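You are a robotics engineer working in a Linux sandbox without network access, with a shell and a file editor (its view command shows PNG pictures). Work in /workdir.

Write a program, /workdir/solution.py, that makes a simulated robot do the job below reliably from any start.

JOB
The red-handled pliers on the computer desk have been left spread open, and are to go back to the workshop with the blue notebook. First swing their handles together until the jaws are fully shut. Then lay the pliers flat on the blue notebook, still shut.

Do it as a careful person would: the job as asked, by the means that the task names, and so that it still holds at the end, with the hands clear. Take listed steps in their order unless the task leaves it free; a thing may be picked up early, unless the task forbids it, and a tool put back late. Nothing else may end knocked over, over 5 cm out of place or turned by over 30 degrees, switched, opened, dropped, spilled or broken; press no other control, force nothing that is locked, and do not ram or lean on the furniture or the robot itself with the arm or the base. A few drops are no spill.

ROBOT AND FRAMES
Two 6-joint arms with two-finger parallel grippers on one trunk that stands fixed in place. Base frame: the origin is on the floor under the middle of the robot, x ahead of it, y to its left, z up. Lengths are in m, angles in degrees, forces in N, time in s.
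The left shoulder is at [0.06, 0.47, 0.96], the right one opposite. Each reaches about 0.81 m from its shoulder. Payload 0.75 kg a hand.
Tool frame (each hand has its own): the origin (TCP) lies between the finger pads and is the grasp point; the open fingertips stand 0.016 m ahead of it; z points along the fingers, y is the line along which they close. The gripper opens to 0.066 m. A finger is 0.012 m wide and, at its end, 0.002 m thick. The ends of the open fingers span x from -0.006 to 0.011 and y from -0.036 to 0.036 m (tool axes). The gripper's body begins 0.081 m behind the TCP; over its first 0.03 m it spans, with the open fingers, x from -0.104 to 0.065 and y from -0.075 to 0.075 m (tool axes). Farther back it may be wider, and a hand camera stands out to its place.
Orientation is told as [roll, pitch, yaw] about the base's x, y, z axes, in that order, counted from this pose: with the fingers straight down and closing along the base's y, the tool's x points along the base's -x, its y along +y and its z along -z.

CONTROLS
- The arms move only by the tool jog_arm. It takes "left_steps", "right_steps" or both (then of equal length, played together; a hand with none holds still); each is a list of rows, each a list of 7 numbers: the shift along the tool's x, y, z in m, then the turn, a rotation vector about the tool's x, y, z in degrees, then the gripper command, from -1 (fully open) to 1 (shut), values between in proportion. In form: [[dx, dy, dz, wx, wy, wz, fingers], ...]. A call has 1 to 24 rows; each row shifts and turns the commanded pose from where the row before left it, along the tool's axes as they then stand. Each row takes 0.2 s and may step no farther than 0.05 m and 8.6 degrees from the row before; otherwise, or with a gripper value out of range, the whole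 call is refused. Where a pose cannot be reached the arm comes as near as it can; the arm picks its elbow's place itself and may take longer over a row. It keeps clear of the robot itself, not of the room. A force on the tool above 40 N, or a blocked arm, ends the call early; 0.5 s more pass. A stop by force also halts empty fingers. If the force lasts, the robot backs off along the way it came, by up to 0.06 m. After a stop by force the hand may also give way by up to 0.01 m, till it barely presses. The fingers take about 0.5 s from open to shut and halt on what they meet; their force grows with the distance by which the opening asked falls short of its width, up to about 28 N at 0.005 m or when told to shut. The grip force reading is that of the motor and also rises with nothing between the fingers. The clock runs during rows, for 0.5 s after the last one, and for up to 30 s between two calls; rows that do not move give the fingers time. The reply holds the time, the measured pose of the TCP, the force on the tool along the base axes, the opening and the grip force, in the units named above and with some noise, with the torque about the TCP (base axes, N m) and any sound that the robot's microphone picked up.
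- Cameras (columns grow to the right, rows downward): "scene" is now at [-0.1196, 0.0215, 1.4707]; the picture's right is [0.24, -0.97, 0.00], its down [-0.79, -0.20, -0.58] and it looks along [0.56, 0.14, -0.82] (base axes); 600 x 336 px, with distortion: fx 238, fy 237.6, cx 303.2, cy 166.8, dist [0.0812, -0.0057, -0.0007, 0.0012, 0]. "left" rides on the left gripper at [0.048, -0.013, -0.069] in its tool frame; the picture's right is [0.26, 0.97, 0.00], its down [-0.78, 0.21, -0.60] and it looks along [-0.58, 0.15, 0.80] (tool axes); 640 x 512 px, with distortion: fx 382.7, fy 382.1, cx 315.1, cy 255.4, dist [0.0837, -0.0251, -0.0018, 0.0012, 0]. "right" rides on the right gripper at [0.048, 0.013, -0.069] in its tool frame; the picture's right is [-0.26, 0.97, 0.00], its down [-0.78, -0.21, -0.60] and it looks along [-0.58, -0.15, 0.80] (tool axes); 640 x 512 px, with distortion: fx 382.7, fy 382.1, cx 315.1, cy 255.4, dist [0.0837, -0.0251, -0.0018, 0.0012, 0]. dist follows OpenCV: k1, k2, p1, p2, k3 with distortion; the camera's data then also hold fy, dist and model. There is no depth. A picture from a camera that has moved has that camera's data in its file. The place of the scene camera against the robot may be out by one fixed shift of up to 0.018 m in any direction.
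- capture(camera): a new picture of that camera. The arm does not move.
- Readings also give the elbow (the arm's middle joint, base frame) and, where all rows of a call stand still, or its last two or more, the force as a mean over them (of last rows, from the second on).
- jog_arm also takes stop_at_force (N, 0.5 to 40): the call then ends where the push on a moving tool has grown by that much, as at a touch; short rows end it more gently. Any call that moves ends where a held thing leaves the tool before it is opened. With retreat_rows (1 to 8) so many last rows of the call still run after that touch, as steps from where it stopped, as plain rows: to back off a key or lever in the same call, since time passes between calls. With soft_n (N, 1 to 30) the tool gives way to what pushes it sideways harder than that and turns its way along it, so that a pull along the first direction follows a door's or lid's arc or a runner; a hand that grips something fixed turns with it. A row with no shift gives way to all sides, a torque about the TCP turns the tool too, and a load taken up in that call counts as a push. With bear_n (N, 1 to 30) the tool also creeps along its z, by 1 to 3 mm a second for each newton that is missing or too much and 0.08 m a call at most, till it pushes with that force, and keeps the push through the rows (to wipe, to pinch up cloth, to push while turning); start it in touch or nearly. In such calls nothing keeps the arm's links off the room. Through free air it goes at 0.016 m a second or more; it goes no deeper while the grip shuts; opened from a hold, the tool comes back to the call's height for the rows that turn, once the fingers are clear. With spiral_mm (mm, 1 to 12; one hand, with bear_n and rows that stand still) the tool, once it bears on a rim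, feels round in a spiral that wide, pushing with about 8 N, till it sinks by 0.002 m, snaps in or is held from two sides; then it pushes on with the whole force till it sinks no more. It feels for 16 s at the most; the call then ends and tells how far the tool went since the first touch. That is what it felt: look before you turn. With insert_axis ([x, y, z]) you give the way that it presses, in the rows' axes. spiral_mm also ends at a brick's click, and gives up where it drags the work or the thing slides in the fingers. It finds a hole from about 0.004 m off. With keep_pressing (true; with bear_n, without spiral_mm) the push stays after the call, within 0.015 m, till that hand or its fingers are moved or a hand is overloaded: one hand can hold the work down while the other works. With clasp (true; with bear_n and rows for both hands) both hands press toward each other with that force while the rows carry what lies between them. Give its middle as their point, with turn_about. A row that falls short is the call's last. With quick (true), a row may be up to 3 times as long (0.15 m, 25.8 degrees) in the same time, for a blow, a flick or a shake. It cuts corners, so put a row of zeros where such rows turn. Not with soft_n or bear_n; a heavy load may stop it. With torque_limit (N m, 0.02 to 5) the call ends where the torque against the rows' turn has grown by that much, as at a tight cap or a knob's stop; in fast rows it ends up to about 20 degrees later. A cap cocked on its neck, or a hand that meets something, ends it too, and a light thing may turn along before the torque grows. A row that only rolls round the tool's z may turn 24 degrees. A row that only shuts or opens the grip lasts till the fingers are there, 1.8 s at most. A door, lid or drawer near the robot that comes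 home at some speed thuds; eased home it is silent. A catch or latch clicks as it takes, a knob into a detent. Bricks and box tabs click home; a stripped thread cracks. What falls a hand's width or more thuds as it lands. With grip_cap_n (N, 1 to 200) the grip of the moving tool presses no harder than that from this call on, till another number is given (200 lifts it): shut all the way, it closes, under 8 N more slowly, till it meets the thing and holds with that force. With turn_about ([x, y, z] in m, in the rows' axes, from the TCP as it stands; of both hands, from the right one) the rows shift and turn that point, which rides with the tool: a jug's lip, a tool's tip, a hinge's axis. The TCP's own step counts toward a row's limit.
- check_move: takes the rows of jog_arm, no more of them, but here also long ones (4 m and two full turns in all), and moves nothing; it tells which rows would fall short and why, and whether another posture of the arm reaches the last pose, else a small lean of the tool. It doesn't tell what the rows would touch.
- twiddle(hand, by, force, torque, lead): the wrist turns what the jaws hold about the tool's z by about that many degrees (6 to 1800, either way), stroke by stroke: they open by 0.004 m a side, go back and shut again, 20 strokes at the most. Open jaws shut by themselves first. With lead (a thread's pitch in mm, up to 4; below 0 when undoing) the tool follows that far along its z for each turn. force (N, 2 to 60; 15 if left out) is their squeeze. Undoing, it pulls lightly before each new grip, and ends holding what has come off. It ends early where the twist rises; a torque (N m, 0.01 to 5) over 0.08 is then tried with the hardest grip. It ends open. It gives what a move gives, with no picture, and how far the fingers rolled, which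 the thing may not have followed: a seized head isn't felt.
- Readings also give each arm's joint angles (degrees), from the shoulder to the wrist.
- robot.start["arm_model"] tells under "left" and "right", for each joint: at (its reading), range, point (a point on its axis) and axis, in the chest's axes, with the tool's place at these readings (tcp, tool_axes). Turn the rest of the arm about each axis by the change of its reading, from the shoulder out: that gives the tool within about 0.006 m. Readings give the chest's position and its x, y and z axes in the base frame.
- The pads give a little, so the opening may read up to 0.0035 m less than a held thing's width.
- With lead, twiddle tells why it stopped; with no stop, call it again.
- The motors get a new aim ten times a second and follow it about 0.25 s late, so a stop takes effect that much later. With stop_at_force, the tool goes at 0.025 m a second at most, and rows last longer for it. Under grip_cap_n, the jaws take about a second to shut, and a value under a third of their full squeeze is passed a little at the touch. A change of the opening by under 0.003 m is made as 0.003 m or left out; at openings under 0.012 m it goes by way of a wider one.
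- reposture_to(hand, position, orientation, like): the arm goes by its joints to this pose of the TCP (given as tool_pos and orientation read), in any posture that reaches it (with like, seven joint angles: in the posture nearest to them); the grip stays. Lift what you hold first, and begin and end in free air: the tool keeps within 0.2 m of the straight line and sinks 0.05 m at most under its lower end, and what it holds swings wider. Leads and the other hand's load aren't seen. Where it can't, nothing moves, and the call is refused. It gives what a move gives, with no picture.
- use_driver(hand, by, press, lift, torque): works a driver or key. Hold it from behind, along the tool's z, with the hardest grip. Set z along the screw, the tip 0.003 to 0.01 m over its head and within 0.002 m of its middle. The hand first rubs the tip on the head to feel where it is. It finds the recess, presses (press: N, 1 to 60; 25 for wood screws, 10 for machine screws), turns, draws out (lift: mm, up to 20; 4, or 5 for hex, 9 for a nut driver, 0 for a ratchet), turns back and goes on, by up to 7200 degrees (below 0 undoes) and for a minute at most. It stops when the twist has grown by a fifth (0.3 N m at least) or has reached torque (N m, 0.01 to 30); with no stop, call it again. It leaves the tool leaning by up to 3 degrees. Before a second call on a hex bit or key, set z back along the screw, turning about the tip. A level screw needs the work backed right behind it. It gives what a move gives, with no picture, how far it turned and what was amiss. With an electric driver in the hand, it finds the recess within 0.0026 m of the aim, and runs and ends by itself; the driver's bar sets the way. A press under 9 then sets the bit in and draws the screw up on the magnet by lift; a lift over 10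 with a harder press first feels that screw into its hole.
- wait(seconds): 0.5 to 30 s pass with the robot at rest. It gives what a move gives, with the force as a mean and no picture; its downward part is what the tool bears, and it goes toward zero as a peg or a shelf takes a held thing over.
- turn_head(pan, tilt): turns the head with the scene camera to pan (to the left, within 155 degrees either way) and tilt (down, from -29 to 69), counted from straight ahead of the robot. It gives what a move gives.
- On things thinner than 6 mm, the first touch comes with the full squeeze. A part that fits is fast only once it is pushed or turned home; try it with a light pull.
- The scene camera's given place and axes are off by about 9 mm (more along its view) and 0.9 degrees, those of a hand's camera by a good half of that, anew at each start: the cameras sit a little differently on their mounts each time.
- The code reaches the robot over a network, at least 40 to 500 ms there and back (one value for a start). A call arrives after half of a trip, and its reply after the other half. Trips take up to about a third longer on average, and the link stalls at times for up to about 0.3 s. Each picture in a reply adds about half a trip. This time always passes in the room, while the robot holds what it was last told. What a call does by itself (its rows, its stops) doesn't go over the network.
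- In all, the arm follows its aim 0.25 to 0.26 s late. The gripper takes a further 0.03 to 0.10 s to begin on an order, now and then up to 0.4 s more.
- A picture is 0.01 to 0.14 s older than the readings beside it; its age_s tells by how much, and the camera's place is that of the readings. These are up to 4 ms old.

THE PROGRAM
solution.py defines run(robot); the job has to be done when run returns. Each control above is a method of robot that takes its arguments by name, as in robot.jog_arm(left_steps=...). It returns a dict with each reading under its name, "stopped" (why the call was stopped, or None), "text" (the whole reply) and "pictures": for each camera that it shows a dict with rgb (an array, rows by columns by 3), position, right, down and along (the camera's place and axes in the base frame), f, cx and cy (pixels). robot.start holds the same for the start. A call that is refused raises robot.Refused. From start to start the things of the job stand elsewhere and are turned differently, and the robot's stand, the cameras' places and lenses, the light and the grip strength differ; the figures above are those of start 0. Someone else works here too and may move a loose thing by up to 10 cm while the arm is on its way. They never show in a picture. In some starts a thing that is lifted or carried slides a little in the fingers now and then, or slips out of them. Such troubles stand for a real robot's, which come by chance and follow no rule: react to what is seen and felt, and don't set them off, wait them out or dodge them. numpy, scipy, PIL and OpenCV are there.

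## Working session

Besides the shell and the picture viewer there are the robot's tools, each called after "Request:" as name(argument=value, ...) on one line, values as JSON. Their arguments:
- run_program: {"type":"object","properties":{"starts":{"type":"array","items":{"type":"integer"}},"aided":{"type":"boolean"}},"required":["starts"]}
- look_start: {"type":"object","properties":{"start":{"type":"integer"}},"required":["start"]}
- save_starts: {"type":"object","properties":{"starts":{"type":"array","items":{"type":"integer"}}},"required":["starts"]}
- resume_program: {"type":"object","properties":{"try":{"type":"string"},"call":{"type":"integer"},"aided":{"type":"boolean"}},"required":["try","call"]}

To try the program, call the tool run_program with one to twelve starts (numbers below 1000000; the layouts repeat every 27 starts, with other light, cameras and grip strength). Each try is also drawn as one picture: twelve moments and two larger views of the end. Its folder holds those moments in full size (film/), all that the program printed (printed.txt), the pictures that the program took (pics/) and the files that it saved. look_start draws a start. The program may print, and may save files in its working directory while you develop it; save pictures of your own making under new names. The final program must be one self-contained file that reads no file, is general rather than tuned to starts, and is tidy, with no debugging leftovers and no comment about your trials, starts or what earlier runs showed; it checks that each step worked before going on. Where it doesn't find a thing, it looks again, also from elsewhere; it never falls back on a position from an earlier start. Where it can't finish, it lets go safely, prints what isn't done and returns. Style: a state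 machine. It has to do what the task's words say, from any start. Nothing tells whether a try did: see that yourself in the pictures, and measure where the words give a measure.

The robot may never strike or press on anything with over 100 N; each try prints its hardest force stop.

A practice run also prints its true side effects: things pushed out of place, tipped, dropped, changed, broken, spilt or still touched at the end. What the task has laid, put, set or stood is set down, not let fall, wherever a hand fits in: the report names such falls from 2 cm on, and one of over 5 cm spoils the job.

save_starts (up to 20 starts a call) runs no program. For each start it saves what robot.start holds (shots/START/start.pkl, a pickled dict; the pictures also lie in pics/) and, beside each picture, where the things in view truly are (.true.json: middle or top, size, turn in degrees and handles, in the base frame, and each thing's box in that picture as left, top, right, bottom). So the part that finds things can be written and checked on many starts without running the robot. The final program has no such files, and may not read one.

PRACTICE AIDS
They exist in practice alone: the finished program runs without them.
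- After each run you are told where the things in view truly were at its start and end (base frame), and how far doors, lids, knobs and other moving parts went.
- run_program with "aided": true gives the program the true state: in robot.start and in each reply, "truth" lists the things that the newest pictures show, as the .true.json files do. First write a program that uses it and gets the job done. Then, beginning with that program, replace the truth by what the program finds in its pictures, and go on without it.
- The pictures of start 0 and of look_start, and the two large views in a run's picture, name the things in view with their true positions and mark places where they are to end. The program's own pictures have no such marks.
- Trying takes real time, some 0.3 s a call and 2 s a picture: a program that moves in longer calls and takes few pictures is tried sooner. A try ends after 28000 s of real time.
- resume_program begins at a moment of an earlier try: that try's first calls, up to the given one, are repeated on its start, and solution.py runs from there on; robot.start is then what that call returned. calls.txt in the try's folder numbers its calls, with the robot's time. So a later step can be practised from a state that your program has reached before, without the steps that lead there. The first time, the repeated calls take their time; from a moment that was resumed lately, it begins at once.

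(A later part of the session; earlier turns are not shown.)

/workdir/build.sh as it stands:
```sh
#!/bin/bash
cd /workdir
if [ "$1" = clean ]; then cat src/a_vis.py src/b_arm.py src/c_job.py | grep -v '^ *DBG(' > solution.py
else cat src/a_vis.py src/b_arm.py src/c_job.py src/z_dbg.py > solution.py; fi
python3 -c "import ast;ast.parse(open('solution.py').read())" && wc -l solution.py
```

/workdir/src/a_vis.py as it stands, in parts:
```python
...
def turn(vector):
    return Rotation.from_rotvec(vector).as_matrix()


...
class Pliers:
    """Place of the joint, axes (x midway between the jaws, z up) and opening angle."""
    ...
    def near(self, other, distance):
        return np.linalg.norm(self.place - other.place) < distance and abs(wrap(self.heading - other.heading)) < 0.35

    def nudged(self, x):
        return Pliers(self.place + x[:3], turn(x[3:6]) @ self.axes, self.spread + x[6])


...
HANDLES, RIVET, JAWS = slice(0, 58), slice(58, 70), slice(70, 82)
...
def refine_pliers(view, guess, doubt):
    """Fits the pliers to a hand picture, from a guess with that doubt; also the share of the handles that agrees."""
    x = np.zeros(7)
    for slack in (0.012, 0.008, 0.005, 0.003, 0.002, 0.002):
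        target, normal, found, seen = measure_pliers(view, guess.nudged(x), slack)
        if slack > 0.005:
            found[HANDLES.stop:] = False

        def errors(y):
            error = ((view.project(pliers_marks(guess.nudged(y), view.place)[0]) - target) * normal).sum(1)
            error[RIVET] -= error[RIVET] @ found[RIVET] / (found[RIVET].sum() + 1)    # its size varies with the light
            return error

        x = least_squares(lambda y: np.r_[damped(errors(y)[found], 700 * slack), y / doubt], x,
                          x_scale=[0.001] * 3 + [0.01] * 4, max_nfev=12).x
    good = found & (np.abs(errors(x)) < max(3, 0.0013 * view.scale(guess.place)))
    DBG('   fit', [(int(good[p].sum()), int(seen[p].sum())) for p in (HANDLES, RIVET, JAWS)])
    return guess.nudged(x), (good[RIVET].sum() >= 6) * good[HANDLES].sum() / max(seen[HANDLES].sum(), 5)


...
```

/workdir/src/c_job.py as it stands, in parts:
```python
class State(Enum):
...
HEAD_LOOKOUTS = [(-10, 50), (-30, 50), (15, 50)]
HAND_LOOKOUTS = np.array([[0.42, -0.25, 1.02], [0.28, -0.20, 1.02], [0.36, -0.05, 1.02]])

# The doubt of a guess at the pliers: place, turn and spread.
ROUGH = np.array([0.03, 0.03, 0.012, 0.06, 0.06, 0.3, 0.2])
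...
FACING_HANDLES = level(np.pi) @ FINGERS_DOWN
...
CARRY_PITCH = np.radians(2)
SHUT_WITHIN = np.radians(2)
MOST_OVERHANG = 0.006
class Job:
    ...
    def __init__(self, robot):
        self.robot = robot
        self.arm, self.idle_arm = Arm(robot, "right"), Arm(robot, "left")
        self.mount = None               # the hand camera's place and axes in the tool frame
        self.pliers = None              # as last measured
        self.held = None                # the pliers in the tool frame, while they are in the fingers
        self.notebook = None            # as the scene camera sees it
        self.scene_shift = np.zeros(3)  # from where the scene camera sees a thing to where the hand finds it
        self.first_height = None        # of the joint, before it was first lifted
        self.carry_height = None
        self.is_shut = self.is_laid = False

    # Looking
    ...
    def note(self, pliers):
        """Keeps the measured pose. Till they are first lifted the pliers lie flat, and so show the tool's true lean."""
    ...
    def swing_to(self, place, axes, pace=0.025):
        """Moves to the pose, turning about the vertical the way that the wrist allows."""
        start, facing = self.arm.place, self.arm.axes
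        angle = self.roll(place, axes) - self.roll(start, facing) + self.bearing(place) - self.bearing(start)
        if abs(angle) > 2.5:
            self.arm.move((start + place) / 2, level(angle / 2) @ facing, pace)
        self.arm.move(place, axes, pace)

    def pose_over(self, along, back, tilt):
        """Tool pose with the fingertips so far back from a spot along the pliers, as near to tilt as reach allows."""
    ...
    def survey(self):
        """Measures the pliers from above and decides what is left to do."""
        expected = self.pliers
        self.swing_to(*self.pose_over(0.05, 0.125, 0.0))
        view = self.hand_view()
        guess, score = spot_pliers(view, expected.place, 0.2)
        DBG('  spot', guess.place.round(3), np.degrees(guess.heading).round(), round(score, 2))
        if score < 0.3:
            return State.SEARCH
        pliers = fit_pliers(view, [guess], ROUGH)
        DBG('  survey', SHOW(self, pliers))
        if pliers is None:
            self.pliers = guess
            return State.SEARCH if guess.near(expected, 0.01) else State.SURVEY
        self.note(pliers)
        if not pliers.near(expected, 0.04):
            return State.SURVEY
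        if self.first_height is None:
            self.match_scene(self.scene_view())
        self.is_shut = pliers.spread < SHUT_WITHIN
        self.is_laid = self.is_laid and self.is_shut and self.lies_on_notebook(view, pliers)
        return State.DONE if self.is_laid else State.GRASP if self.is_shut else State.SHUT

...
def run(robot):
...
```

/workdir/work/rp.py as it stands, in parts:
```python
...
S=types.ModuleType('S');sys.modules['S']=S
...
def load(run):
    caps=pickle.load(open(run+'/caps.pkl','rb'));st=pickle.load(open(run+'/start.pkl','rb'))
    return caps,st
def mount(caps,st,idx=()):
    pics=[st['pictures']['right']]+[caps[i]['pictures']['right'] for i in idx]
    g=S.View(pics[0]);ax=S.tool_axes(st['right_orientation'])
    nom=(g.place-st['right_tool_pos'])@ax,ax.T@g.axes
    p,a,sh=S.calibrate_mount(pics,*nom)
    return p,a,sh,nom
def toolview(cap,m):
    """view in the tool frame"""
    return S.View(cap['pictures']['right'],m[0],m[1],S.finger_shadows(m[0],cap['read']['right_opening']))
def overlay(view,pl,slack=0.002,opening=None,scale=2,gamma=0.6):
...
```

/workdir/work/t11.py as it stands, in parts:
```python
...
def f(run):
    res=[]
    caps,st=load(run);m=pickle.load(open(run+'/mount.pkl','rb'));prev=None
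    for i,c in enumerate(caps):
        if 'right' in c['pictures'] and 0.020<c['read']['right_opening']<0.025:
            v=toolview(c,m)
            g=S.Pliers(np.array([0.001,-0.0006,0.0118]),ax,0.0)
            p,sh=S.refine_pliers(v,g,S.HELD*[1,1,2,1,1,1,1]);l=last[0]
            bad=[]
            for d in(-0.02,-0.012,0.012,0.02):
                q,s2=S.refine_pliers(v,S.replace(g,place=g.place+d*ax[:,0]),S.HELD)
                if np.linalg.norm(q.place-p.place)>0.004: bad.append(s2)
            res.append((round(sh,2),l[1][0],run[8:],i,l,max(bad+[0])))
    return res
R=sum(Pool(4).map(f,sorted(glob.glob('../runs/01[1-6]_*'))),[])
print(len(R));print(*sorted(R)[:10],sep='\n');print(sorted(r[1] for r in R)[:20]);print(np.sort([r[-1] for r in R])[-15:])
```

```bash
cd /workdir/work && cat > t12.py <<'E'
from rp import *
import glob
from multiprocessing import Pool
ax=(S.FACING_HANDLES@S.turn([0,-np.radians(15),0])).T
last=[None]
S.DBG=lambda *a:last.__setitem__(0,a[1])
def f(run):
    res=[]
    caps,st=load(run);m=pickle.load(open(run+'/mount.pkl','rb'));prev=None
    for i,c in enumerate(caps):
        if 'right' in c['pictures'] and 0.020<c['read']['right_opening']<0.025:
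            v=toolview(c,m)
            g=S.Pliers(np.array([0.001,-0.0006,0.0118]),ax,0.0)
            p,sh=S.refine_pliers(v,g,S.HELD*[1,1,2,1,1,1,1]);l=last[0]
            bad=[]
            for d in(-0.02,-0.015,-0.01,-0.005,0.005,0.01,0.015,0.02):
                q,s2=S.refine_pliers(v,S.replace(g,place=g.place+d*ax[:,0]),S.HELD)
                bad.append((d,np.linalg.norm(q.place-p.place),last[0]))
            res.append((run[8:],i,l,bad))
    return res
R=sum(Pool(4).map(f,sorted(glob.glob('../runs/01[1-6]_*'))),[])
pickle.dump(R,open('t12.pkl','wb'))
E
time python3 t12.py; python3 - <<'E'
import pickle,numpy as np
R=pickle.load(open('/workdir/work/t12.pkl','rb'))
print(len(R))
from collections import Counter
print('true rivet',sorted(Counter(r[2][1] for r in R).items()))
print('true jaws',sorted(Counter(r[2][2] for r in R).items()))
print('true handles',sorted(Counter(r[2][0] for r in R).items()))
F=[(r[0],r[1],b) for r in R for b in r[3] if b[1]>0.004]
print(len(F))
print('false rivet',sorted(Counter(f[2][2][1][0] for f in F).items()))
for f in F:
    h,rv,j=f[2][2]
    if rv[0]>=6 and h[0]/max(h[1],5)>0.64: print(f[0],f[1],f[2][0],round(f[2][1],4),f[2][2])
E
```

```text
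178
true rivet [((9, 12), 1), ((10, 12), 4), ((11, 12), 22), ((12, 12), 151)]
true jaws [((1, 8), 1), ((2, 9), 1), ((2, 12), 1), ((3, 10), 1), ((4, 7), 1), ((4, 12), 1), ((5, 7), 4), ((5, 8), 4), ((5, 9), 1), ((5, 12), 1), ((6, 7), 1), ((6, 8), 5), ((6, 11), 2), ((6, 12), 1), ((7, 7), 9), ((7, 10), 1), ((7, 11), 1), ((7, 12), 3), ((8, 8), 37), ((8, 10), 1), ((8, 11), 1), ((8, 12), 5), ((9, 9), 17), ((9, 10), 4), ((9, 11), 2), ((9, 12), 9), ((10, 10), 19), ((10, 11), 1), ((10, 12), 9), ((11, 11), 10), ((11, 12), 7), ((12, 12), 17)]
true handles [((2, 12), 1), ((4, 6), 2), ((5, 6), 5), ((6, 6), 16), ((6, 7), 2), ((6, 17), 1), ((7, 7), 22), ((8, 8), 1), ((9, 9), 6), ((9, 16), 1), ((11, 11), 2), ((12, 12), 7), ((12, 16), 1), ((13, 13), 8), ((14, 14), 6), ((15, 15), 2), ((15, 16), 2), ((16, 16), 64), ((16, 17), 1), ((17, 17), 28)]
755
false rivet [(0, 9), (1, 21), (2, 40), (3, 58), (4, 89), (5, 73), (6, 68), (7, 65), (8, 50), (9, 20), (10, 29), (11, 38), (12, 195)]
011_start1 11 -0.015 0.0057 [(13, 13), (12, 12), (10, 12)]
011_start1 12 -0.015 0.0057 [(13, 13), (12, 12), (10, 12)]
011_start1 12 0.015 0.0043 [(10, 10), (12, 12), (12, 12)]
011_start1 13 -0.015 0.0049 [(14, 14), (12, 12), (10, 12)]
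011_start1 13 0.015 0.0102 [(13, 14), (6, 12), (0, 9)]
011_start1 14 -0.015 0.0046 [(13, 13), (12, 12), (7, 12)]
011_start1 14 0.01 0.0042 [(11, 11), (12, 12), (7, 12)]
011_start1 14 0.015 0.006 [(11, 11), (12, 12), (6, 12)]
011_start1 16 -0.015 0.0045 [(17, 17), (12, 12), (6, 12)]
011_start10 12 -0.015 0.0056 [(17, 17), (12, 12), (12, 12)]
011_start10 13 -0.015 0.0055 [(17, 17), (12, 12), (12, 12)]
011_start10 14 -0.02 0.0068 [(17, 17), (12, 12), (6, 12)]
011_start10 14 -0.015 0.0109 [(15, 17), (6, 12), (4, 12)]
011_start10 15 -0.015 0.0044 [(16, 16), (12, 12), (12, 12)]
011_start10 17 -0.015 0.0046 [(16, 16), (12, 12), (12, 12)]
011_start12 12 -0.02 0.0069 [(17, 17), (11, 12), (6, 9)]
011_start12 12 -0.015 0.0051 [(17, 17), (11, 12), (8, 9)]
011_start12 12 0.015 0.0041 [(17, 17), (12, 12), (7, 7)]
011_start12 12 0.02 0.0144 [(13, 16), (10, 12), (0, 2)]
011_start12 13 -0.015 0.0051 [(17, 17), (12, 12), (7, 9)]
011_start12 13 0.015 0.0042 [(16, 16), (12, 12), (7, 7)]
011_start12 13 0.02 0.0136 [(13, 16), (8, 12), (2, 2)]
011_start12 14 -0.02 0.0103 [(17, 17), (7, 12), (0, 12)]
011_start12 14 -0.015 0.0049 [(17, 17), (12, 12), (0, 9)]
011_start12 14 0.015 0.0055 [(16, 16), (12, 12), (6, 6)]
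011_start12 14 0.02 0.0115 [(14, 16), (6, 12), (4, 4)]
011_start12 15 -0.02 0.0102 [(17, 17), (7, 12), (1, 11)]
011_start12 15 -0.015 0.0086 [(16, 17), (7, 12), (1, 11)]
011_start12 15 0.015 0.0054 [(16, 16), (12, 12), (6, 6)]
011_start12 17 -0.015 0.0042 [(17, 17), (11, 12), (9, 9)]
011_start12 17 0.015 0.0101 [(13, 16), (7, 12), (4, 4)]
011_start12 17 0.02 0.0149 [(11, 16), (6, 12), (0, 2)]
011_start3 10 -0.02 0.0064 [(16, 16), (12, 12), (12, 12)]
011_start3 10 -0.015 0.0047 [(16, 16), (12, 12), (12, 12)]
011_start3 10 0.02 0.0146 [(13, 15), (8, 12), (0, 4)]
011_start3 11 0.015 0.0133 [(12, 15), (8, 12), (0, 5)]
011_start3 12 0.01 0.0041 [(16, 16), (12, 12), (7, 10)]
011_start3 13 0.01 0.0042 [(16, 16), (12, 12), (8, 10)]
011_start3 15 0.01 0.0046 [(16, 16), (12, 12), (8, 10)]
011_start9 11 -0.02 0.0075 [(17, 17), (12, 12), (4, 9)]
011_start9 11 -0.015 0.0059 [(17, 17), (12, 12), (4, 8)]
011_start9 11 -0.01 0.0043 [(17, 17), (12, 12), (4, 8)]
011_start9 11 0.015 0.0128 [(11, 16), (7, 12), (0, 2)]
011_start9 12 -0.02 0.0073 [(17, 17), (12, 12), (4, 9)]
011_start9 12 -0.015 0.0057 [(17, 17), (12, 12), (4, 9)]
011_start9 12 -0.01 0.0041 [(17, 17), (12, 12), (4, 8)]
011_start9 12 0.015 0.0127 [(11, 16), (9, 12), (0, 2)]
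011_start9 12 0.02 0.0144 [(12, 16), (8, 12), (0, 2)]
011_start9 13 -0.02 0.0071 [(17, 17), (12, 12), (5, 9)]
011_start9 13 -0.015 0.0052 [(17, 17), (11, 12), (5, 8)]
011_start9 14 -0.015 0.0054 [(17, 17), (11, 12), (6, 9)]
011_start9 16 -0.015 0.0055 [(17, 17), (11, 12), (6, 9)]
012_start13 11 -0.02 0.0069 [(13, 13), (12, 12), (12, 12)]
012_start13 11 -0.015 0.0051 [(9, 11), (12, 12), (12, 12)]
012_start13 11 0.015 0.0045 [(7, 7), (12, 12), (9, 9)]
012_start13 12 -0.015 0.0055 [(14, 14), (12, 12), (12, 12)]
012_start13 12 0.015 0.0042 [(7, 7), (12, 12), (9, 9)]
012_start13 13 0.015 0.0048 [(7, 7), (12, 12), (8, 8)]
012_start13 14 -0.02 0.0138 [(8, 10), (6, 12), (4, 11)]
012_start13 14 -0.015 0.0098 [(8, 10), (6, 12), (0, 12)]
012_start13 14 0.015 0.0051 [(10, 10), (12, 12), (2, 9)]
012_start13 16 -0.015 0.0072 [(10, 11), (6, 12), (1, 12)]
012_start13 16 0.015 0.0046 [(6, 6), (12, 12), (9, 9)]
012_start13 22 -0.015 0.0063 [(9, 9), (12, 12), (8, 12)]
012_start13 22 -0.01 0.0043 [(8, 8), (12, 12), (8, 11)]
012_start13 22 0.015 0.0043 [(7, 7), (12, 12), (9, 9)]
012_start13 23 -0.02 0.0126 [(9, 10), (8, 12), (0, 11)]
012_start13 23 -0.015 0.011 [(8, 11), (8, 11), (4, 12)]
012_start13 23 -0.01 0.0043 [(9, 9), (12, 12), (11, 11)]
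012_start13 23 0.015 0.0043 [(7, 7), (12, 12), (9, 9)]
012_start13 24 -0.015 0.0056 [(9, 9), (11, 12), (11, 12)]
012_start13 24 0.015 0.0098 [(9, 13), (6, 12), (6, 6)]
012_start13 26 -0.02 0.0137 [(9, 12), (6, 12), (4, 11)]
012_start13 26 -0.015 0.0051 [(11, 11), (12, 12), (8, 12)]
012_start14 11 -0.015 0.0049 [(7, 7), (12, 12), (10, 10)]
012_start14 12 -0.015 0.0046 [(7, 7), (12, 12), (11, 11)]
012_start14 13 -0.015 0.0049 [(6, 6), (12, 12), (1, 10)]
012_start14 14 -0.015 0.0052 [(6, 6), (10, 12), (10, 10)]
012_start14 16 -0.015 0.0056 [(6, 6), (12, 12), (1, 10)]
012_start14 16 0.015 0.0045 [(6, 6), (12, 12), (0, 8)]
012_start15 11 -0.02 0.0076 [(17, 17), (12, 12), (5, 10)]
012_start15 11 -0.015 0.0059 [(17, 17), (12, 12), (6, 10)]
012_start15 11 -0.01 0.0042 [(17, 17), (12, 12), (10, 10)]
012_start15 15 -0.015 0.0058 [(17, 17), (12, 12), (6, 10)]
012_start15 15 -0.01 0.0041 [(17, 17), (12, 12), (10, 10)]
012_start15 15 0.02 0.0127 [(11, 16), (8, 12), (3, 3)]
012_start15 16 -0.015 0.0059 [(16, 17), (12, 12), (6, 10)]
012_start15 16 -0.01 0.0042 [(16, 17), (12, 12), (7, 10)]
012_start15 17 -0.015 0.0047 [(17, 17), (11, 12), (9, 9)]
012_start15 17 0.015 0.0049 [(16, 16), (12, 12), (7, 7)]
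012_start15 18 -0.015 0.0048 [(17, 17), (11, 12), (9, 9)]
012_start15 20 -0.015 0.0044 [(17, 17), (11, 12), (10, 10)]
012_start16 10 -0.02 0.0074 [(13, 13), (12, 12), (9, 12)]
012_start16 10 -0.015 0.0056 [(13, 13), (12, 12), (12, 12)]
012_start16 11 -0.015 0.0055 [(14, 14), (12, 12), (12, 12)]
012_start17 12 -0.015 0.0053 [(17, 17), (12, 12), (8, 8)]
012_start17 12 0.02 0.014 [(13, 16), (8, 12), (0, 1)]
012_start17 13 -0.02 0.007 [(17, 17), (12, 12), (6, 9)]
012_start17 13 -0.015 0.0052 [(17, 17), (12, 12), (6, 8)]
012_start17 13 0.02 0.0138 [(13, 16), (8, 12), (0, 1)]
012_start17 14 -0.015 0.0043 [(17, 17), (12, 12), (0, 8)]
012_start17 14 0.015 0.0058 [(16, 16), (10, 12), (5, 5)]
012_start17 15 -0.02 0.0191 [(13, 19), (8, 12), (2, 10)]
012_start17 15 0.01 0.004 [(16, 16), (11, 12), (6, 6)]
012_start17 17 0.01 0.004 [(16, 16), (12, 12), (6, 6)]
012_start18 10 -0.015 0.0054 [(14, 14), (12, 12), (12, 12)]
012_start18 11 -0.02 0.01 [(10, 12), (7, 12), (0, 12)]
012_start18 11 -0.015 0.0054 [(14, 14), (12, 12), (12, 12)]
012_start18 12 -0.015 0.005 [(8, 9), (12, 12), (12, 12)]
012_start18 13 -0.015 0.0053 [(8, 11), (11, 12), (12, 12)]
012_start18 15 -0.015 0.0049 [(12, 12), (12, 12), (12, 12)]
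012_start19 11 -0.015 0.0051 [(7, 7), (12, 12), (12, 12)]
012_start19 16 -0.015 0.0046 [(7, 7), (12, 12), (12, 12)]
012_start19 17 -0.015 0.0045 [(7, 7), (12, 12), (12, 12)]
012_start19 17 0.015 0.0052 [(7, 10), (12, 12), (10, 11)]
012_start19 18 -0.015 0.0085 [(4, 6), (7, 12), (1, 12)]
013_start20 12 -0.015 0.0049 [(17, 17), (12, 12), (8, 9)]
013_start20 13 -0.015 0.0049 [(17, 17), (12, 12), (8, 9)]
013_start21 12 -0.02 0.0074 [(9, 9), (12, 12), (5, 10)]
013_start21 12 -0.015 0.0057 [(9, 9), (12, 12), (6, 10)]
013_start21 12 -0.01 0.004 [(8, 8), (12, 12), (10, 10)]
013_start21 12 0.015 0.004 [(9, 9), (12, 12), (8, 8)]
013_start21 13 -0.015 0.0057 [(13, 13), (12, 12), (7, 10)]
013_start21 13 -0.01 0.0041 [(13, 13), (12, 12), (10, 10)]
013_start21 14 -0.015 0.0044 [(17, 17), (12, 12), (10, 10)]
013_start22 11 -0.015 0.0052 [(17, 17), (12, 12), (6, 9)]
013_start22 11 0.015 0.0043 [(17, 17), (12, 12), (7, 7)]
013_start22 15 -0.02 0.0098 [(12, 15), (7, 12), (4, 11)]
013_start22 15 -0.015 0.0055 [(17, 17), (12, 12), (6, 9)]
013_start22 19 -0.02 0.0069 [(17, 17), (12, 12), (6, 10)]
013_start22 19 -0.015 0.0052 [(17, 17), (12, 12), (7, 9)]
013_start22 20 -0.015 0.0054 [(17, 17), (12, 12), (6, 9)]
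013_start22 22 -0.015 0.0054 [(17, 17), (11, 12), (0, 10)]
013_start22 22 0.015 0.0054 [(16, 16), (8, 12), (6, 6)]
013_start23 11 -0.015 0.005 [(17, 17), (12, 12), (9, 9)]
013_start23 11 0.02 0.014 [(12, 16), (10, 12), (0, 2)]
013_start23 12 -0.015 0.0047 [(17, 17), (12, 12), (9, 9)]
013_start23 12 0.015 0.0095 [(15, 16), (6, 12), (0, 4)]
013_start23 12 0.02 0.0143 [(13, 16), (10, 12), (0, 2)]
013_start23 16 -0.02 0.0101 [(15, 17), (10, 12), (1, 12)]
013_start23 16 -0.015 0.0076 [(14, 17), (6, 12), (8, 11)]
013_start23 16 0.015 0.012 [(14, 16), (10, 12), (0, 4)]
013_start23 16 0.02 0.0146 [(13, 16), (8, 12), (0, 2)]
013_start23 17 -0.015 0.0056 [(16, 17), (12, 12), (9, 10)]
013_start23 18 -0.02 0.0114 [(15, 17), (8, 12), (0, 12)]
013_start23 18 -0.015 0.0102 [(15, 17), (6, 12), (0, 12)]
013_start23 19 -0.015 0.0098 [(15, 17), (7, 12), (1, 12)]
013_start23 19 0.015 0.0086 [(13, 16), (6, 12), (5, 5)]
013_start23 21 -0.02 0.0114 [(15, 17), (6, 12), (1, 11)]
013_start23 21 -0.015 0.01 [(15, 17), (6, 12), (1, 12)]
013_start23 21 0.015 0.0084 [(14, 16), (6, 12), (5, 5)]
013_start24 12 -0.015 0.0057 [(14, 14), (12, 12), (8, 11)]
013_start24 13 -0.015 0.0057 [(14, 14), (12, 12), (11, 11)]
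013_start24 13 0.015 0.0042 [(12, 12), (12, 12), (9, 9)]
013_start24 14 -0.015 0.0052 [(17, 17), (11, 12), (7, 11)]
013_start24 14 0.015 0.0052 [(12, 12), (11, 12), (8, 8)]
013_start24 15 0.015 0.0055 [(14, 14), (12, 12), (8, 8)]
013_start24 17 -0.015 0.0047 [(17, 17), (11, 12), (11, 11)]
013_start25 10 -0.02 0.0175 [(11, 17), (7, 12), (1, 10)]
013_start25 10 -0.015 0.0053 [(16, 16), (12, 12), (12, 12)]
013_start25 10 0.015 0.0043 [(16, 16), (12, 12), (10, 10)]
013_start25 10 0.02 0.0144 [(12, 15), (9, 12), (0, 5)]
013_start25 11 -0.015 0.0052 [(16, 16), (12, 12), (12, 12)]
013_start25 11 0.015 0.0112 [(14, 15), (6, 11), (3, 7)]
013_start25 11 0.02 0.0143 [(12, 16), (8, 12), (0, 5)]
013_start25 12 0.015 0.0049 [(16, 16), (12, 12), (10, 10)]
013_start25 13 -0.015 0.0109 [(16, 18), (6, 12), (4, 12)]
013_start25 13 0.015 0.005 [(16, 16), (11, 12), (10, 10)]
013_start25 15 -0.02 0.0124 [(16, 18), (6, 12), (4, 12)]
013_start25 15 0.015 0.005 [(16, 16), (11, 12), (10, 10)]
013_start26 10 -0.015 0.0047 [(17, 17), (11, 12), (10, 10)]
013_start26 10 0.015 0.0043 [(16, 16), (12, 12), (8, 8)]
013_start26 10 0.02 0.0139 [(13, 16), (9, 12), (0, 3)]
013_start26 11 -0.015 0.0045 [(17, 17), (11, 12), (10, 10)]
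013_start26 11 0.02 0.014 [(13, 16), (10, 12), (0, 3)]
013_start26 12 -0.015 0.0064 [(14, 17), (6, 12), (2, 11)]
013_start26 12 0.01 0.0044 [(16, 16), (12, 12), (8, 8)]
013_start26 15 0.02 0.0148 [(12, 15), (6, 11), (0, 2)]
013_start27 11 -0.015 0.006 [(17, 17), (12, 12), (4, 9)]
013_start27 11 -0.01 0.0043 [(17, 17), (12, 12), (4, 9)]
013_start27 11 0.015 0.0125 [(12, 16), (8, 12), (0, 3)]
013_start27 11 0.02 0.0138 [(13, 16), (9, 12), (0, 2)]
013_start27 12 -0.02 0.0074 [(17, 17), (12, 12), (4, 10)]
013_start27 12 -0.015 0.0058 [(17, 17), (12, 12), (4, 9)]
013_start27 12 -0.01 0.0041 [(17, 17), (12, 12), (4, 9)]
013_start27 12 0.015 0.0126 [(12, 16), (7, 12), (0, 3)]
013_start27 12 0.02 0.0138 [(12, 16), (9, 12), (0, 2)]
013_start27 13 -0.02 0.0071 [(17, 17), (10, 12), (7, 11)]
013_start27 13 -0.015 0.0051 [(17, 17), (10, 12), (5, 10)]
013_start27 13 0.015 0.0108 [(14, 16), (6, 12), (0, 4)]
013_start27 14 -0.015 0.0047 [(17, 17), (11, 12), (7, 10)]
013_start27 16 0.02 0.0158 [(11, 16), (6, 12), (0, 2)]
014_start0 7 -0.02 0.0086 [(14, 17), (12, 12), (10, 12)]
014_start0 7 -0.015 0.0072 [(17, 17), (12, 12), (9, 12)]
014_start0 7 -0.01 0.0053 [(12, 12), (12, 12), (9, 12)]
014_start0 16 -0.015 0.0061 [(7, 7), (12, 12), (7, 12)]
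014_start0 16 -0.01 0.0042 [(7, 7), (12, 12), (8, 12)]
014_start0 17 -0.015 0.0059 [(7, 7), (12, 12), (7, 12)]
014_start0 17 -0.01 0.0041 [(7, 7), (12, 12), (9, 12)]
014_start0 18 -0.015 0.0056 [(7, 7), (12, 12), (3, 12)]
014_start0 19 -0.015 0.0063 [(7, 7), (12, 12), (6, 12)]
014_start0 19 -0.01 0.0045 [(7, 7), (12, 12), (8, 12)]
014_start0 21 -0.015 0.0052 [(5, 6), (12, 12), (9, 12)]
014_start2 6 -0.02 0.0067 [(17, 17), (12, 12), (4, 10)]
014_start2 6 -0.015 0.0051 [(10, 10), (12, 12), (5, 10)]
014_start2 14 -0.02 0.0084 [(8, 8), (6, 12), (4, 11)]
014_start2 14 -0.015 0.0047 [(8, 8), (12, 12), (5, 8)]
014_start2 15 -0.015 0.0045 [(8, 8), (12, 12), (5, 8)]
014_start2 16 -0.015 0.0055 [(9, 10), (12, 12), (6, 9)]
014_start2 16 -0.01 0.0041 [(8, 9), (12, 12), (5, 8)]
014_start2 17 -0.015 0.0052 [(10, 10), (12, 12), (6, 9)]
014_start2 17 0.015 0.0042 [(7, 7), (12, 12), (5, 7)]
014_start2 19 -0.015 0.0054 [(7, 7), (12, 12), (4, 8)]
014_start3 7 -0.02 0.0076 [(16, 16), (12, 12), (6, 12)]
014_start3 7 -0.015 0.0059 [(16, 16), (12, 12), (6, 12)]
014_start3 7 0.015 0.0136 [(14, 15), (6, 9), (3, 6)]
014_start3 7 0.02 0.0148 [(14, 15), (6, 9), (3, 6)]
014_start3 21 0.01 0.0045 [(16, 16), (12, 12), (9, 9)]
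014_start3 21 0.015 0.0059 [(16, 16), (12, 12), (7, 9)]
014_start3 21 0.02 0.0154 [(14, 15), (9, 11), (0, 4)]
014_start3 22 -0.02 0.0187 [(11, 17), (10, 12), (3, 10)]
014_start3 22 -0.015 0.0045 [(16, 16), (12, 12), (11, 11)]
014_start3 22 0.015 0.0048 [(16, 16), (12, 12), (8, 9)]
014_start3 24 0.01 0.0043 [(16, 16), (12, 12), (7, 9)]
014_start3 24 0.015 0.0063 [(16, 16), (12, 12), (7, 9)]
014_start3 29 -0.015 0.0056 [(17, 17), (12, 12), (8, 12)]
014_start3 30 -0.015 0.0059 [(16, 17), (12, 12), (6, 12)]
014_start3 31 -0.015 0.006 [(17, 17), (11, 12), (9, 12)]
014_start3 31 -0.01 0.0042 [(17, 17), (11, 12), (9, 12)]
014_start3 33 -0.015 0.0053 [(15, 16), (12, 12), (7, 12)]
015_start1 24 -0.02 0.008 [(14, 14), (11, 12), (3, 12)]
015_start1 24 -0.015 0.0058 [(13, 13), (12, 12), (10, 12)]
015_start1 25 -0.02 0.0073 [(15, 15), (12, 12), (8, 12)]
015_start1 25 -0.015 0.0055 [(14, 14), (12, 12), (8, 12)]
015_start1 26 -0.02 0.0115 [(11, 13), (8, 12), (4, 11)]
015_start1 26 -0.015 0.0063 [(14, 14), (12, 12), (5, 12)]
015_start1 26 -0.01 0.0045 [(16, 16), (11, 12), (10, 12)]
015_start1 27 -0.02 0.0081 [(14, 14), (12, 12), (3, 12)]
015_start1 27 -0.015 0.0063 [(14, 14), (12, 12), (4, 12)]
015_start1 27 -0.01 0.0046 [(13, 13), (12, 12), (3, 12)]
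015_start1 29 -0.02 0.0066 [(15, 15), (12, 12), (7, 12)]
015_start1 29 -0.015 0.0049 [(15, 15), (12, 12), (7, 12)]
015_start1 29 0.01 0.0042 [(13, 13), (12, 12), (11, 12)]
015_start5 22 -0.02 0.0059 [(5, 7), (11, 12), (9, 9)]
015_start5 22 -0.015 0.0044 [(5, 7), (11, 12), (9, 9)]
015_start5 23 -0.02 0.0065 [(5, 7), (11, 12), (3, 9)]
015_start5 23 -0.015 0.0047 [(6, 7), (11, 12), (3, 9)]
015_start5 24 -0.015 0.0059 [(6, 7), (12, 12), (6, 8)]
015_start5 24 -0.01 0.0042 [(6, 7), (12, 12), (8, 8)]
015_start5 26 -0.02 0.0078 [(7, 7), (11, 12), (5, 10)]
015_start5 26 -0.015 0.0053 [(6, 7), (10, 12), (4, 9)]
015_start6 18 -0.02 0.0144 [(11, 17), (6, 12), (0, 11)]
015_start6 18 -0.015 0.0042 [(17, 17), (12, 12), (9, 9)]
015_start6 18 0.015 0.0047 [(16, 16), (12, 12), (7, 7)]
015_start6 18 0.02 0.0142 [(14, 15), (8, 11), (0, 2)]
015_start6 19 -0.015 0.0042 [(17, 17), (12, 12), (9, 9)]
015_start6 19 0.015 0.0047 [(16, 16), (12, 12), (7, 7)]
015_start6 20 -0.015 0.0043 [(16, 16), (12, 12), (0, 9)]
015_start6 20 0.015 0.0056 [(16, 16), (11, 12), (7, 7)]
015_start6 21 -0.02 0.018 [(13, 18), (9, 12), (4, 10)]
015_start6 21 -0.015 0.0042 [(16, 16), (12, 12), (0, 9)]
015_start6 21 0.015 0.0057 [(16, 16), (11, 12), (7, 7)]
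015_start7 21 -0.015 0.0061 [(17, 17), (10, 12), (10, 12)]
015_start7 22 -0.015 0.0061 [(17, 17), (10, 12), (11, 12)]
015_start7 23 -0.015 0.0046 [(16, 16), (12, 12), (12, 12)]
015_start7 24 -0.02 0.0067 [(16, 16), (12, 12), (10, 12)]
015_start7 24 -0.015 0.0049 [(16, 16), (11, 12), (12, 12)]
015_start7 26 -0.015 0.0048 [(16, 16), (12, 12), (10, 12)]
016_start0 12 -0.015 0.0057 [(7, 7), (12, 12), (12, 12)]
016_start0 13 -0.015 0.0058 [(7, 7), (12, 12), (11, 12)]
016_start0 13 -0.01 0.004 [(6, 7), (12, 12), (12, 12)]
016_start0 14 -0.015 0.0044 [(7, 7), (12, 12), (11, 12)]
016_start0 14 0.01 0.0044 [(6, 6), (12, 12), (11, 12)]
016_start0 15 -0.015 0.0059 [(7, 7), (12, 12), (10, 12)]
016_start0 15 -0.01 0.004 [(7, 7), (12, 12), (10, 12)]
016_start0 17 -0.015 0.0057 [(7, 7), (12, 12), (9, 12)]
016_start0 17 0.015 0.0052 [(5, 5), (12, 12), (6, 12)]
016_start0 19 -0.015 0.0061 [(7, 7), (12, 12), (9, 12)]
016_start0 19 -0.01 0.0041 [(7, 7), (12, 12), (9, 12)]
016_start0 19 0.015 0.0046 [(6, 6), (12, 12), (8, 12)]
016_start1 12 -0.015 0.0046 [(14, 14), (12, 12), (12, 12)]
016_start1 12 0.015 0.005 [(10, 10), (12, 12), (10, 11)]
016_start1 13 -0.015 0.0047 [(14, 14), (12, 12), (12, 12)]
016_start1 13 0.015 0.005 [(11, 11), (12, 12), (10, 11)]
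016_start1 14 -0.02 0.0183 [(12, 18), (6, 12), (1, 10)]
016_start1 14 -0.015 0.0082 [(9, 11), (6, 12), (8, 12)]
016_start1 14 0.015 0.0053 [(11, 11), (12, 12), (8, 11)]
016_start1 15 0.015 0.0053 [(11, 11), (12, 12), (9, 11)]
016_start1 17 -0.015 0.0046 [(16, 16), (12, 12), (9, 12)]
016_start1 17 0.015 0.0054 [(13, 13), (12, 12), (9, 11)]
016_start1 24 0.015 0.0047 [(16, 16), (12, 12), (9, 11)]
016_start1 25 0.015 0.0116 [(16, 16), (6, 11), (3, 8)]
016_start1 27 -0.02 0.0118 [(15, 17), (8, 12), (5, 12)]
016_start1 27 -0.015 0.0101 [(15, 17), (7, 12), (5, 12)]
016_start1 27 -0.01 0.0085 [(14, 17), (6, 12), (8, 12)]
016_start2 21 -0.02 0.0065 [(8, 8), (11, 12), (9, 9)]
016_start2 21 -0.015 0.005 [(8, 8), (11, 12), (8, 8)]
016_start2 22 -0.015 0.005 [(8, 8), (11, 12), (8, 8)]
016_start2 23 -0.015 0.005 [(8, 8), (12, 12), (5, 8)]
016_start2 24 0.015 0.0053 [(6, 6), (10, 12), (3, 6)]
016_start2 26 0.015 0.0049 [(6, 6), (12, 12), (4, 6)]
016_start2 28 -0.015 0.0049 [(8, 8), (12, 12), (7, 8)]
016_start2 28 0.015 0.0048 [(6, 6), (12, 12), (2, 6)]
016_start4 18 -0.015 0.0052 [(17, 17), (12, 12), (12, 12)]
016_start4 19 -0.015 0.0051 [(17, 17), (12, 12), (12, 12)]
016_start4 19 0.02 0.0143 [(11, 16), (6, 12), (0, 6)]
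016_start4 20 -0.015 0.0056 [(17, 17), (12, 12), (9, 12)]
016_start4 20 -0.01 0.0041 [(16, 16), (12, 12), (9, 12)]
016_start4 20 0.015 0.005 [(16, 16), (12, 12), (5, 10)]
016_start4 21 -0.015 0.0046 [(17, 17), (12, 12), (8, 12)]
016_start4 21 0.01 0.0042 [(16, 16), (12, 12), (7, 10)]
016_start4 21 0.015 0.0059 [(16, 16), (12, 12), (5, 10)]
016_start4 23 -0.015 0.005 [(16, 16), (12, 12), (9, 12)]
016_start4 23 0.01 0.0042 [(16, 16), (12, 12), (8, 10)]
real	5m6.864s
user	9m49.174s
sys	0m14.587s
```

```bash
cd /workdir/work && python3 - <<'E'
import glob,re,ast
from collections import Counter
C={'survey':Counter(),'track':Counter()};H={'survey':[],'track':[]}
for f in sorted(glob.glob('../runs/01[1-6]_*/log.txt')):
    last=None
    for l in open(f):
        l=l.strip()
        if l.startswith('fit'):
            try: last=ast.literal_eval(l[4:].split(']')[0]+']')
            except Exception as e: last=None
        for k in C:
            if l.startswith(k) and last and 'NONE' not in l:
                C[k][last[1][0]]+=1;H[k].append(round(last[0][0]/last[0][1],2))
for k in C: print(k,sorted(C[k].items()),sorted(H[k])[:8])
import pickle
R=pickle.load(open('t12.pkl','rb'))
sh=lambda l:min(l[1][0]/11,1)*l[0][0]/max(l[0][1],5)
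print(sorted(round(sh(r[2]),2) for r in R)[:12])
print(sorted(round(sh(b[2]),2) for r in R for b in r[3] if b[1]>0.009)[-25:])
E
```

```text
survey [(12, 111)] [0.98, 0.98, 0.98, 0.98, 0.98, 0.98, 0.98, 0.98]
track [(10, 1), (11, 49), (12, 132)] [0.91, 0.97, 0.97, 0.97, 0.97, 0.97, 0.97, 0.97]
[0.17, 0.35, 0.56, 0.67, 0.67, 0.75, 0.82, 0.83, 0.83, 0.83, 0.83, 0.83]
[0.59, 0.59, 0.59, 0.59, 0.59, 0.59, 0.61, 0.62, 0.63, 0.64, 0.64, 0.64, 0.64, 0.65, 0.65, 0.66, 0.66, 0.68, 0.68, 0.74, 0.74, 0.74, 0.76, 0.8, 0.8]
```

```bash
cd /workdir && python3 - <<'E'
import re
p='src/a_vis.py';s=open(p).read()
s=s.replace('''    return guess.nudged(x), (good[RIVET].sum() >= 6) * good[HANDLES].sum() / max(seen[HANDLES].sum(), 5)''',
'''    return guess.nudged(x), min(good[RIVET].sum() / 11, 1) * good[HANDLES].sum() / max(seen[HANDLES].sum(), 5)''')
s=s.replace('''"""Fits the pliers to a hand picture, from a guess with that doubt; also the share of the handles that agrees."""''',
'''"""Fits the pliers to a hand picture, from a guess with that doubt; also how well they fit (up to 1)."""''')
s='''"""Shuts the red-handled pliers and lays them flat on the blue notebook.

A state machine for the right arm. The scene camera finds both things roughly; the hand camera
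fits a model of the pliers (handles, rivet, jaws) before and after each step. The fingers squeeze
the handles together where the pliers lie, then take them by the joint, carry them low and set them
down. SURVEY measures the result of every step and picks what is left to do, so that a slip or a
moved thing leads back to the step that it undid.
"""
'''+s
open(p,'w').write(s)
p='src/c_job.py';s=open(p).read()
s=s.replace("SHUT_WITHIN = np.radians(2)","SHUT_WITHIN = np.radians(1.5)")
s=s.replace('''HAND_LOOKOUTS = np.array([[0.42, -0.25, 1.02], [0.28, -0.20, 1.02], [0.36, -0.05, 1.02]])
''','''HAND_LOOKOUTS = np.array([[0.42, -0.25, 1.02], [0.28, -0.20, 1.02], [0.36, -0.05, 1.02]])
SURVEY_POSES = [(0.05, 0.125, 0.0), (0.02, 0.09, 0.15), (0.08, 0.15, 0.1)]     # as pose_over takes them
''')
s=s.replace('''        self.carry_height = None
''','''        self.carry_height = None
        self.failed_fits = 0
''')
s=s.replace('''        self.swing_to(*self.pose_over(0.05, 0.125, 0.0))
''','''        self.swing_to(*self.pose_over(*SURVEY_POSES[self.failed_fits % len(SURVEY_POSES)]))
''')
s=s.replace('''            self.pliers = guess
            return State.SEARCH if guess.near(expected, 0.01) else State.SURVEY
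        self.note(pliers)
''','''            self.pliers = guess
            self.failed_fits += 1
            return State.SURVEY if self.failed_fits % len(SURVEY_POSES) else State.SEARCH
        self.failed_fits = 0
        self.note(pliers)
''')
open(p,'w').write(s)
E
./build.sh; grep -n "survey" -A28 src/c_job.py | sed -n '/def survey/,/return State.DONE/p'
```

```text
983 solution.py
289:    def survey(self):
290-        """Measures the pliers from above and decides what is left to do."""
291-        expected = self.pliers
292-        self.swing_to(*self.pose_over(*SURVEY_POSES[self.failed_fits % len(SURVEY_POSES)]))
293-        view = self.hand_view()
294-        guess, score = spot_pliers(view, expected.place, 0.2)
295-        DBG('  spot', guess.place.round(3), np.degrees(guess.heading).round(), round(score, 2))
296-        if score < 0.3:
297-            return State.SEARCH
298-        pliers = fit_pliers(view, [guess], ROUGH)
299:        DBG('  survey', SHOW(self, pliers))
300-        if pliers is None:
301-            self.pliers = guess
302-            self.failed_fits += 1
303-            return State.SURVEY if self.failed_fits % len(SURVEY_POSES) else State.SEARCH
304-        self.failed_fits = 0
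305-        self.note(pliers)
306-        if not pliers.near(expected, 0.04):
307-            return State.SURVEY
308-        if self.first_height is None:
309-            self.match_scene(self.scene_view())
310-        self.is_shut = pliers.spread < SHUT_WITHIN
311-        self.is_laid = self.is_laid and self.is_shut and self.lies_on_notebook(view, pliers)
312-        return State.DONE if self.is_laid else State.GRASP if self.is_shut else State.SHUT
```

```bash
cd /workdir && sed -i 's/SURVEY_POSES = \[(0.05, 0.125, 0.0), (0.02, 0.09, 0.15), (0.08, 0.15, 0.1)\]/SURVEY_POSES = [(0.05, 0.125, 0.0), (0.01, 0.125, 0.2), (0.08, 0.15, 0.1)]/' src/c_job.py && ./build.sh && grep -n SURVEY_POSES src/c_job.py
```

```text
983 solution.py
24:SURVEY_POSES = [(0.05, 0.125, 0.0), (0.01, 0.125, 0.2), (0.08, 0.15, 0.1)]     # as pose_over takes them
292:        self.swing_to(*self.pose_over(*SURVEY_POSES[self.failed_fits % len(SURVEY_POSES)]))
303:            return State.SURVEY if self.failed_fits % len(SURVEY_POSES) else State.SEARCH
```

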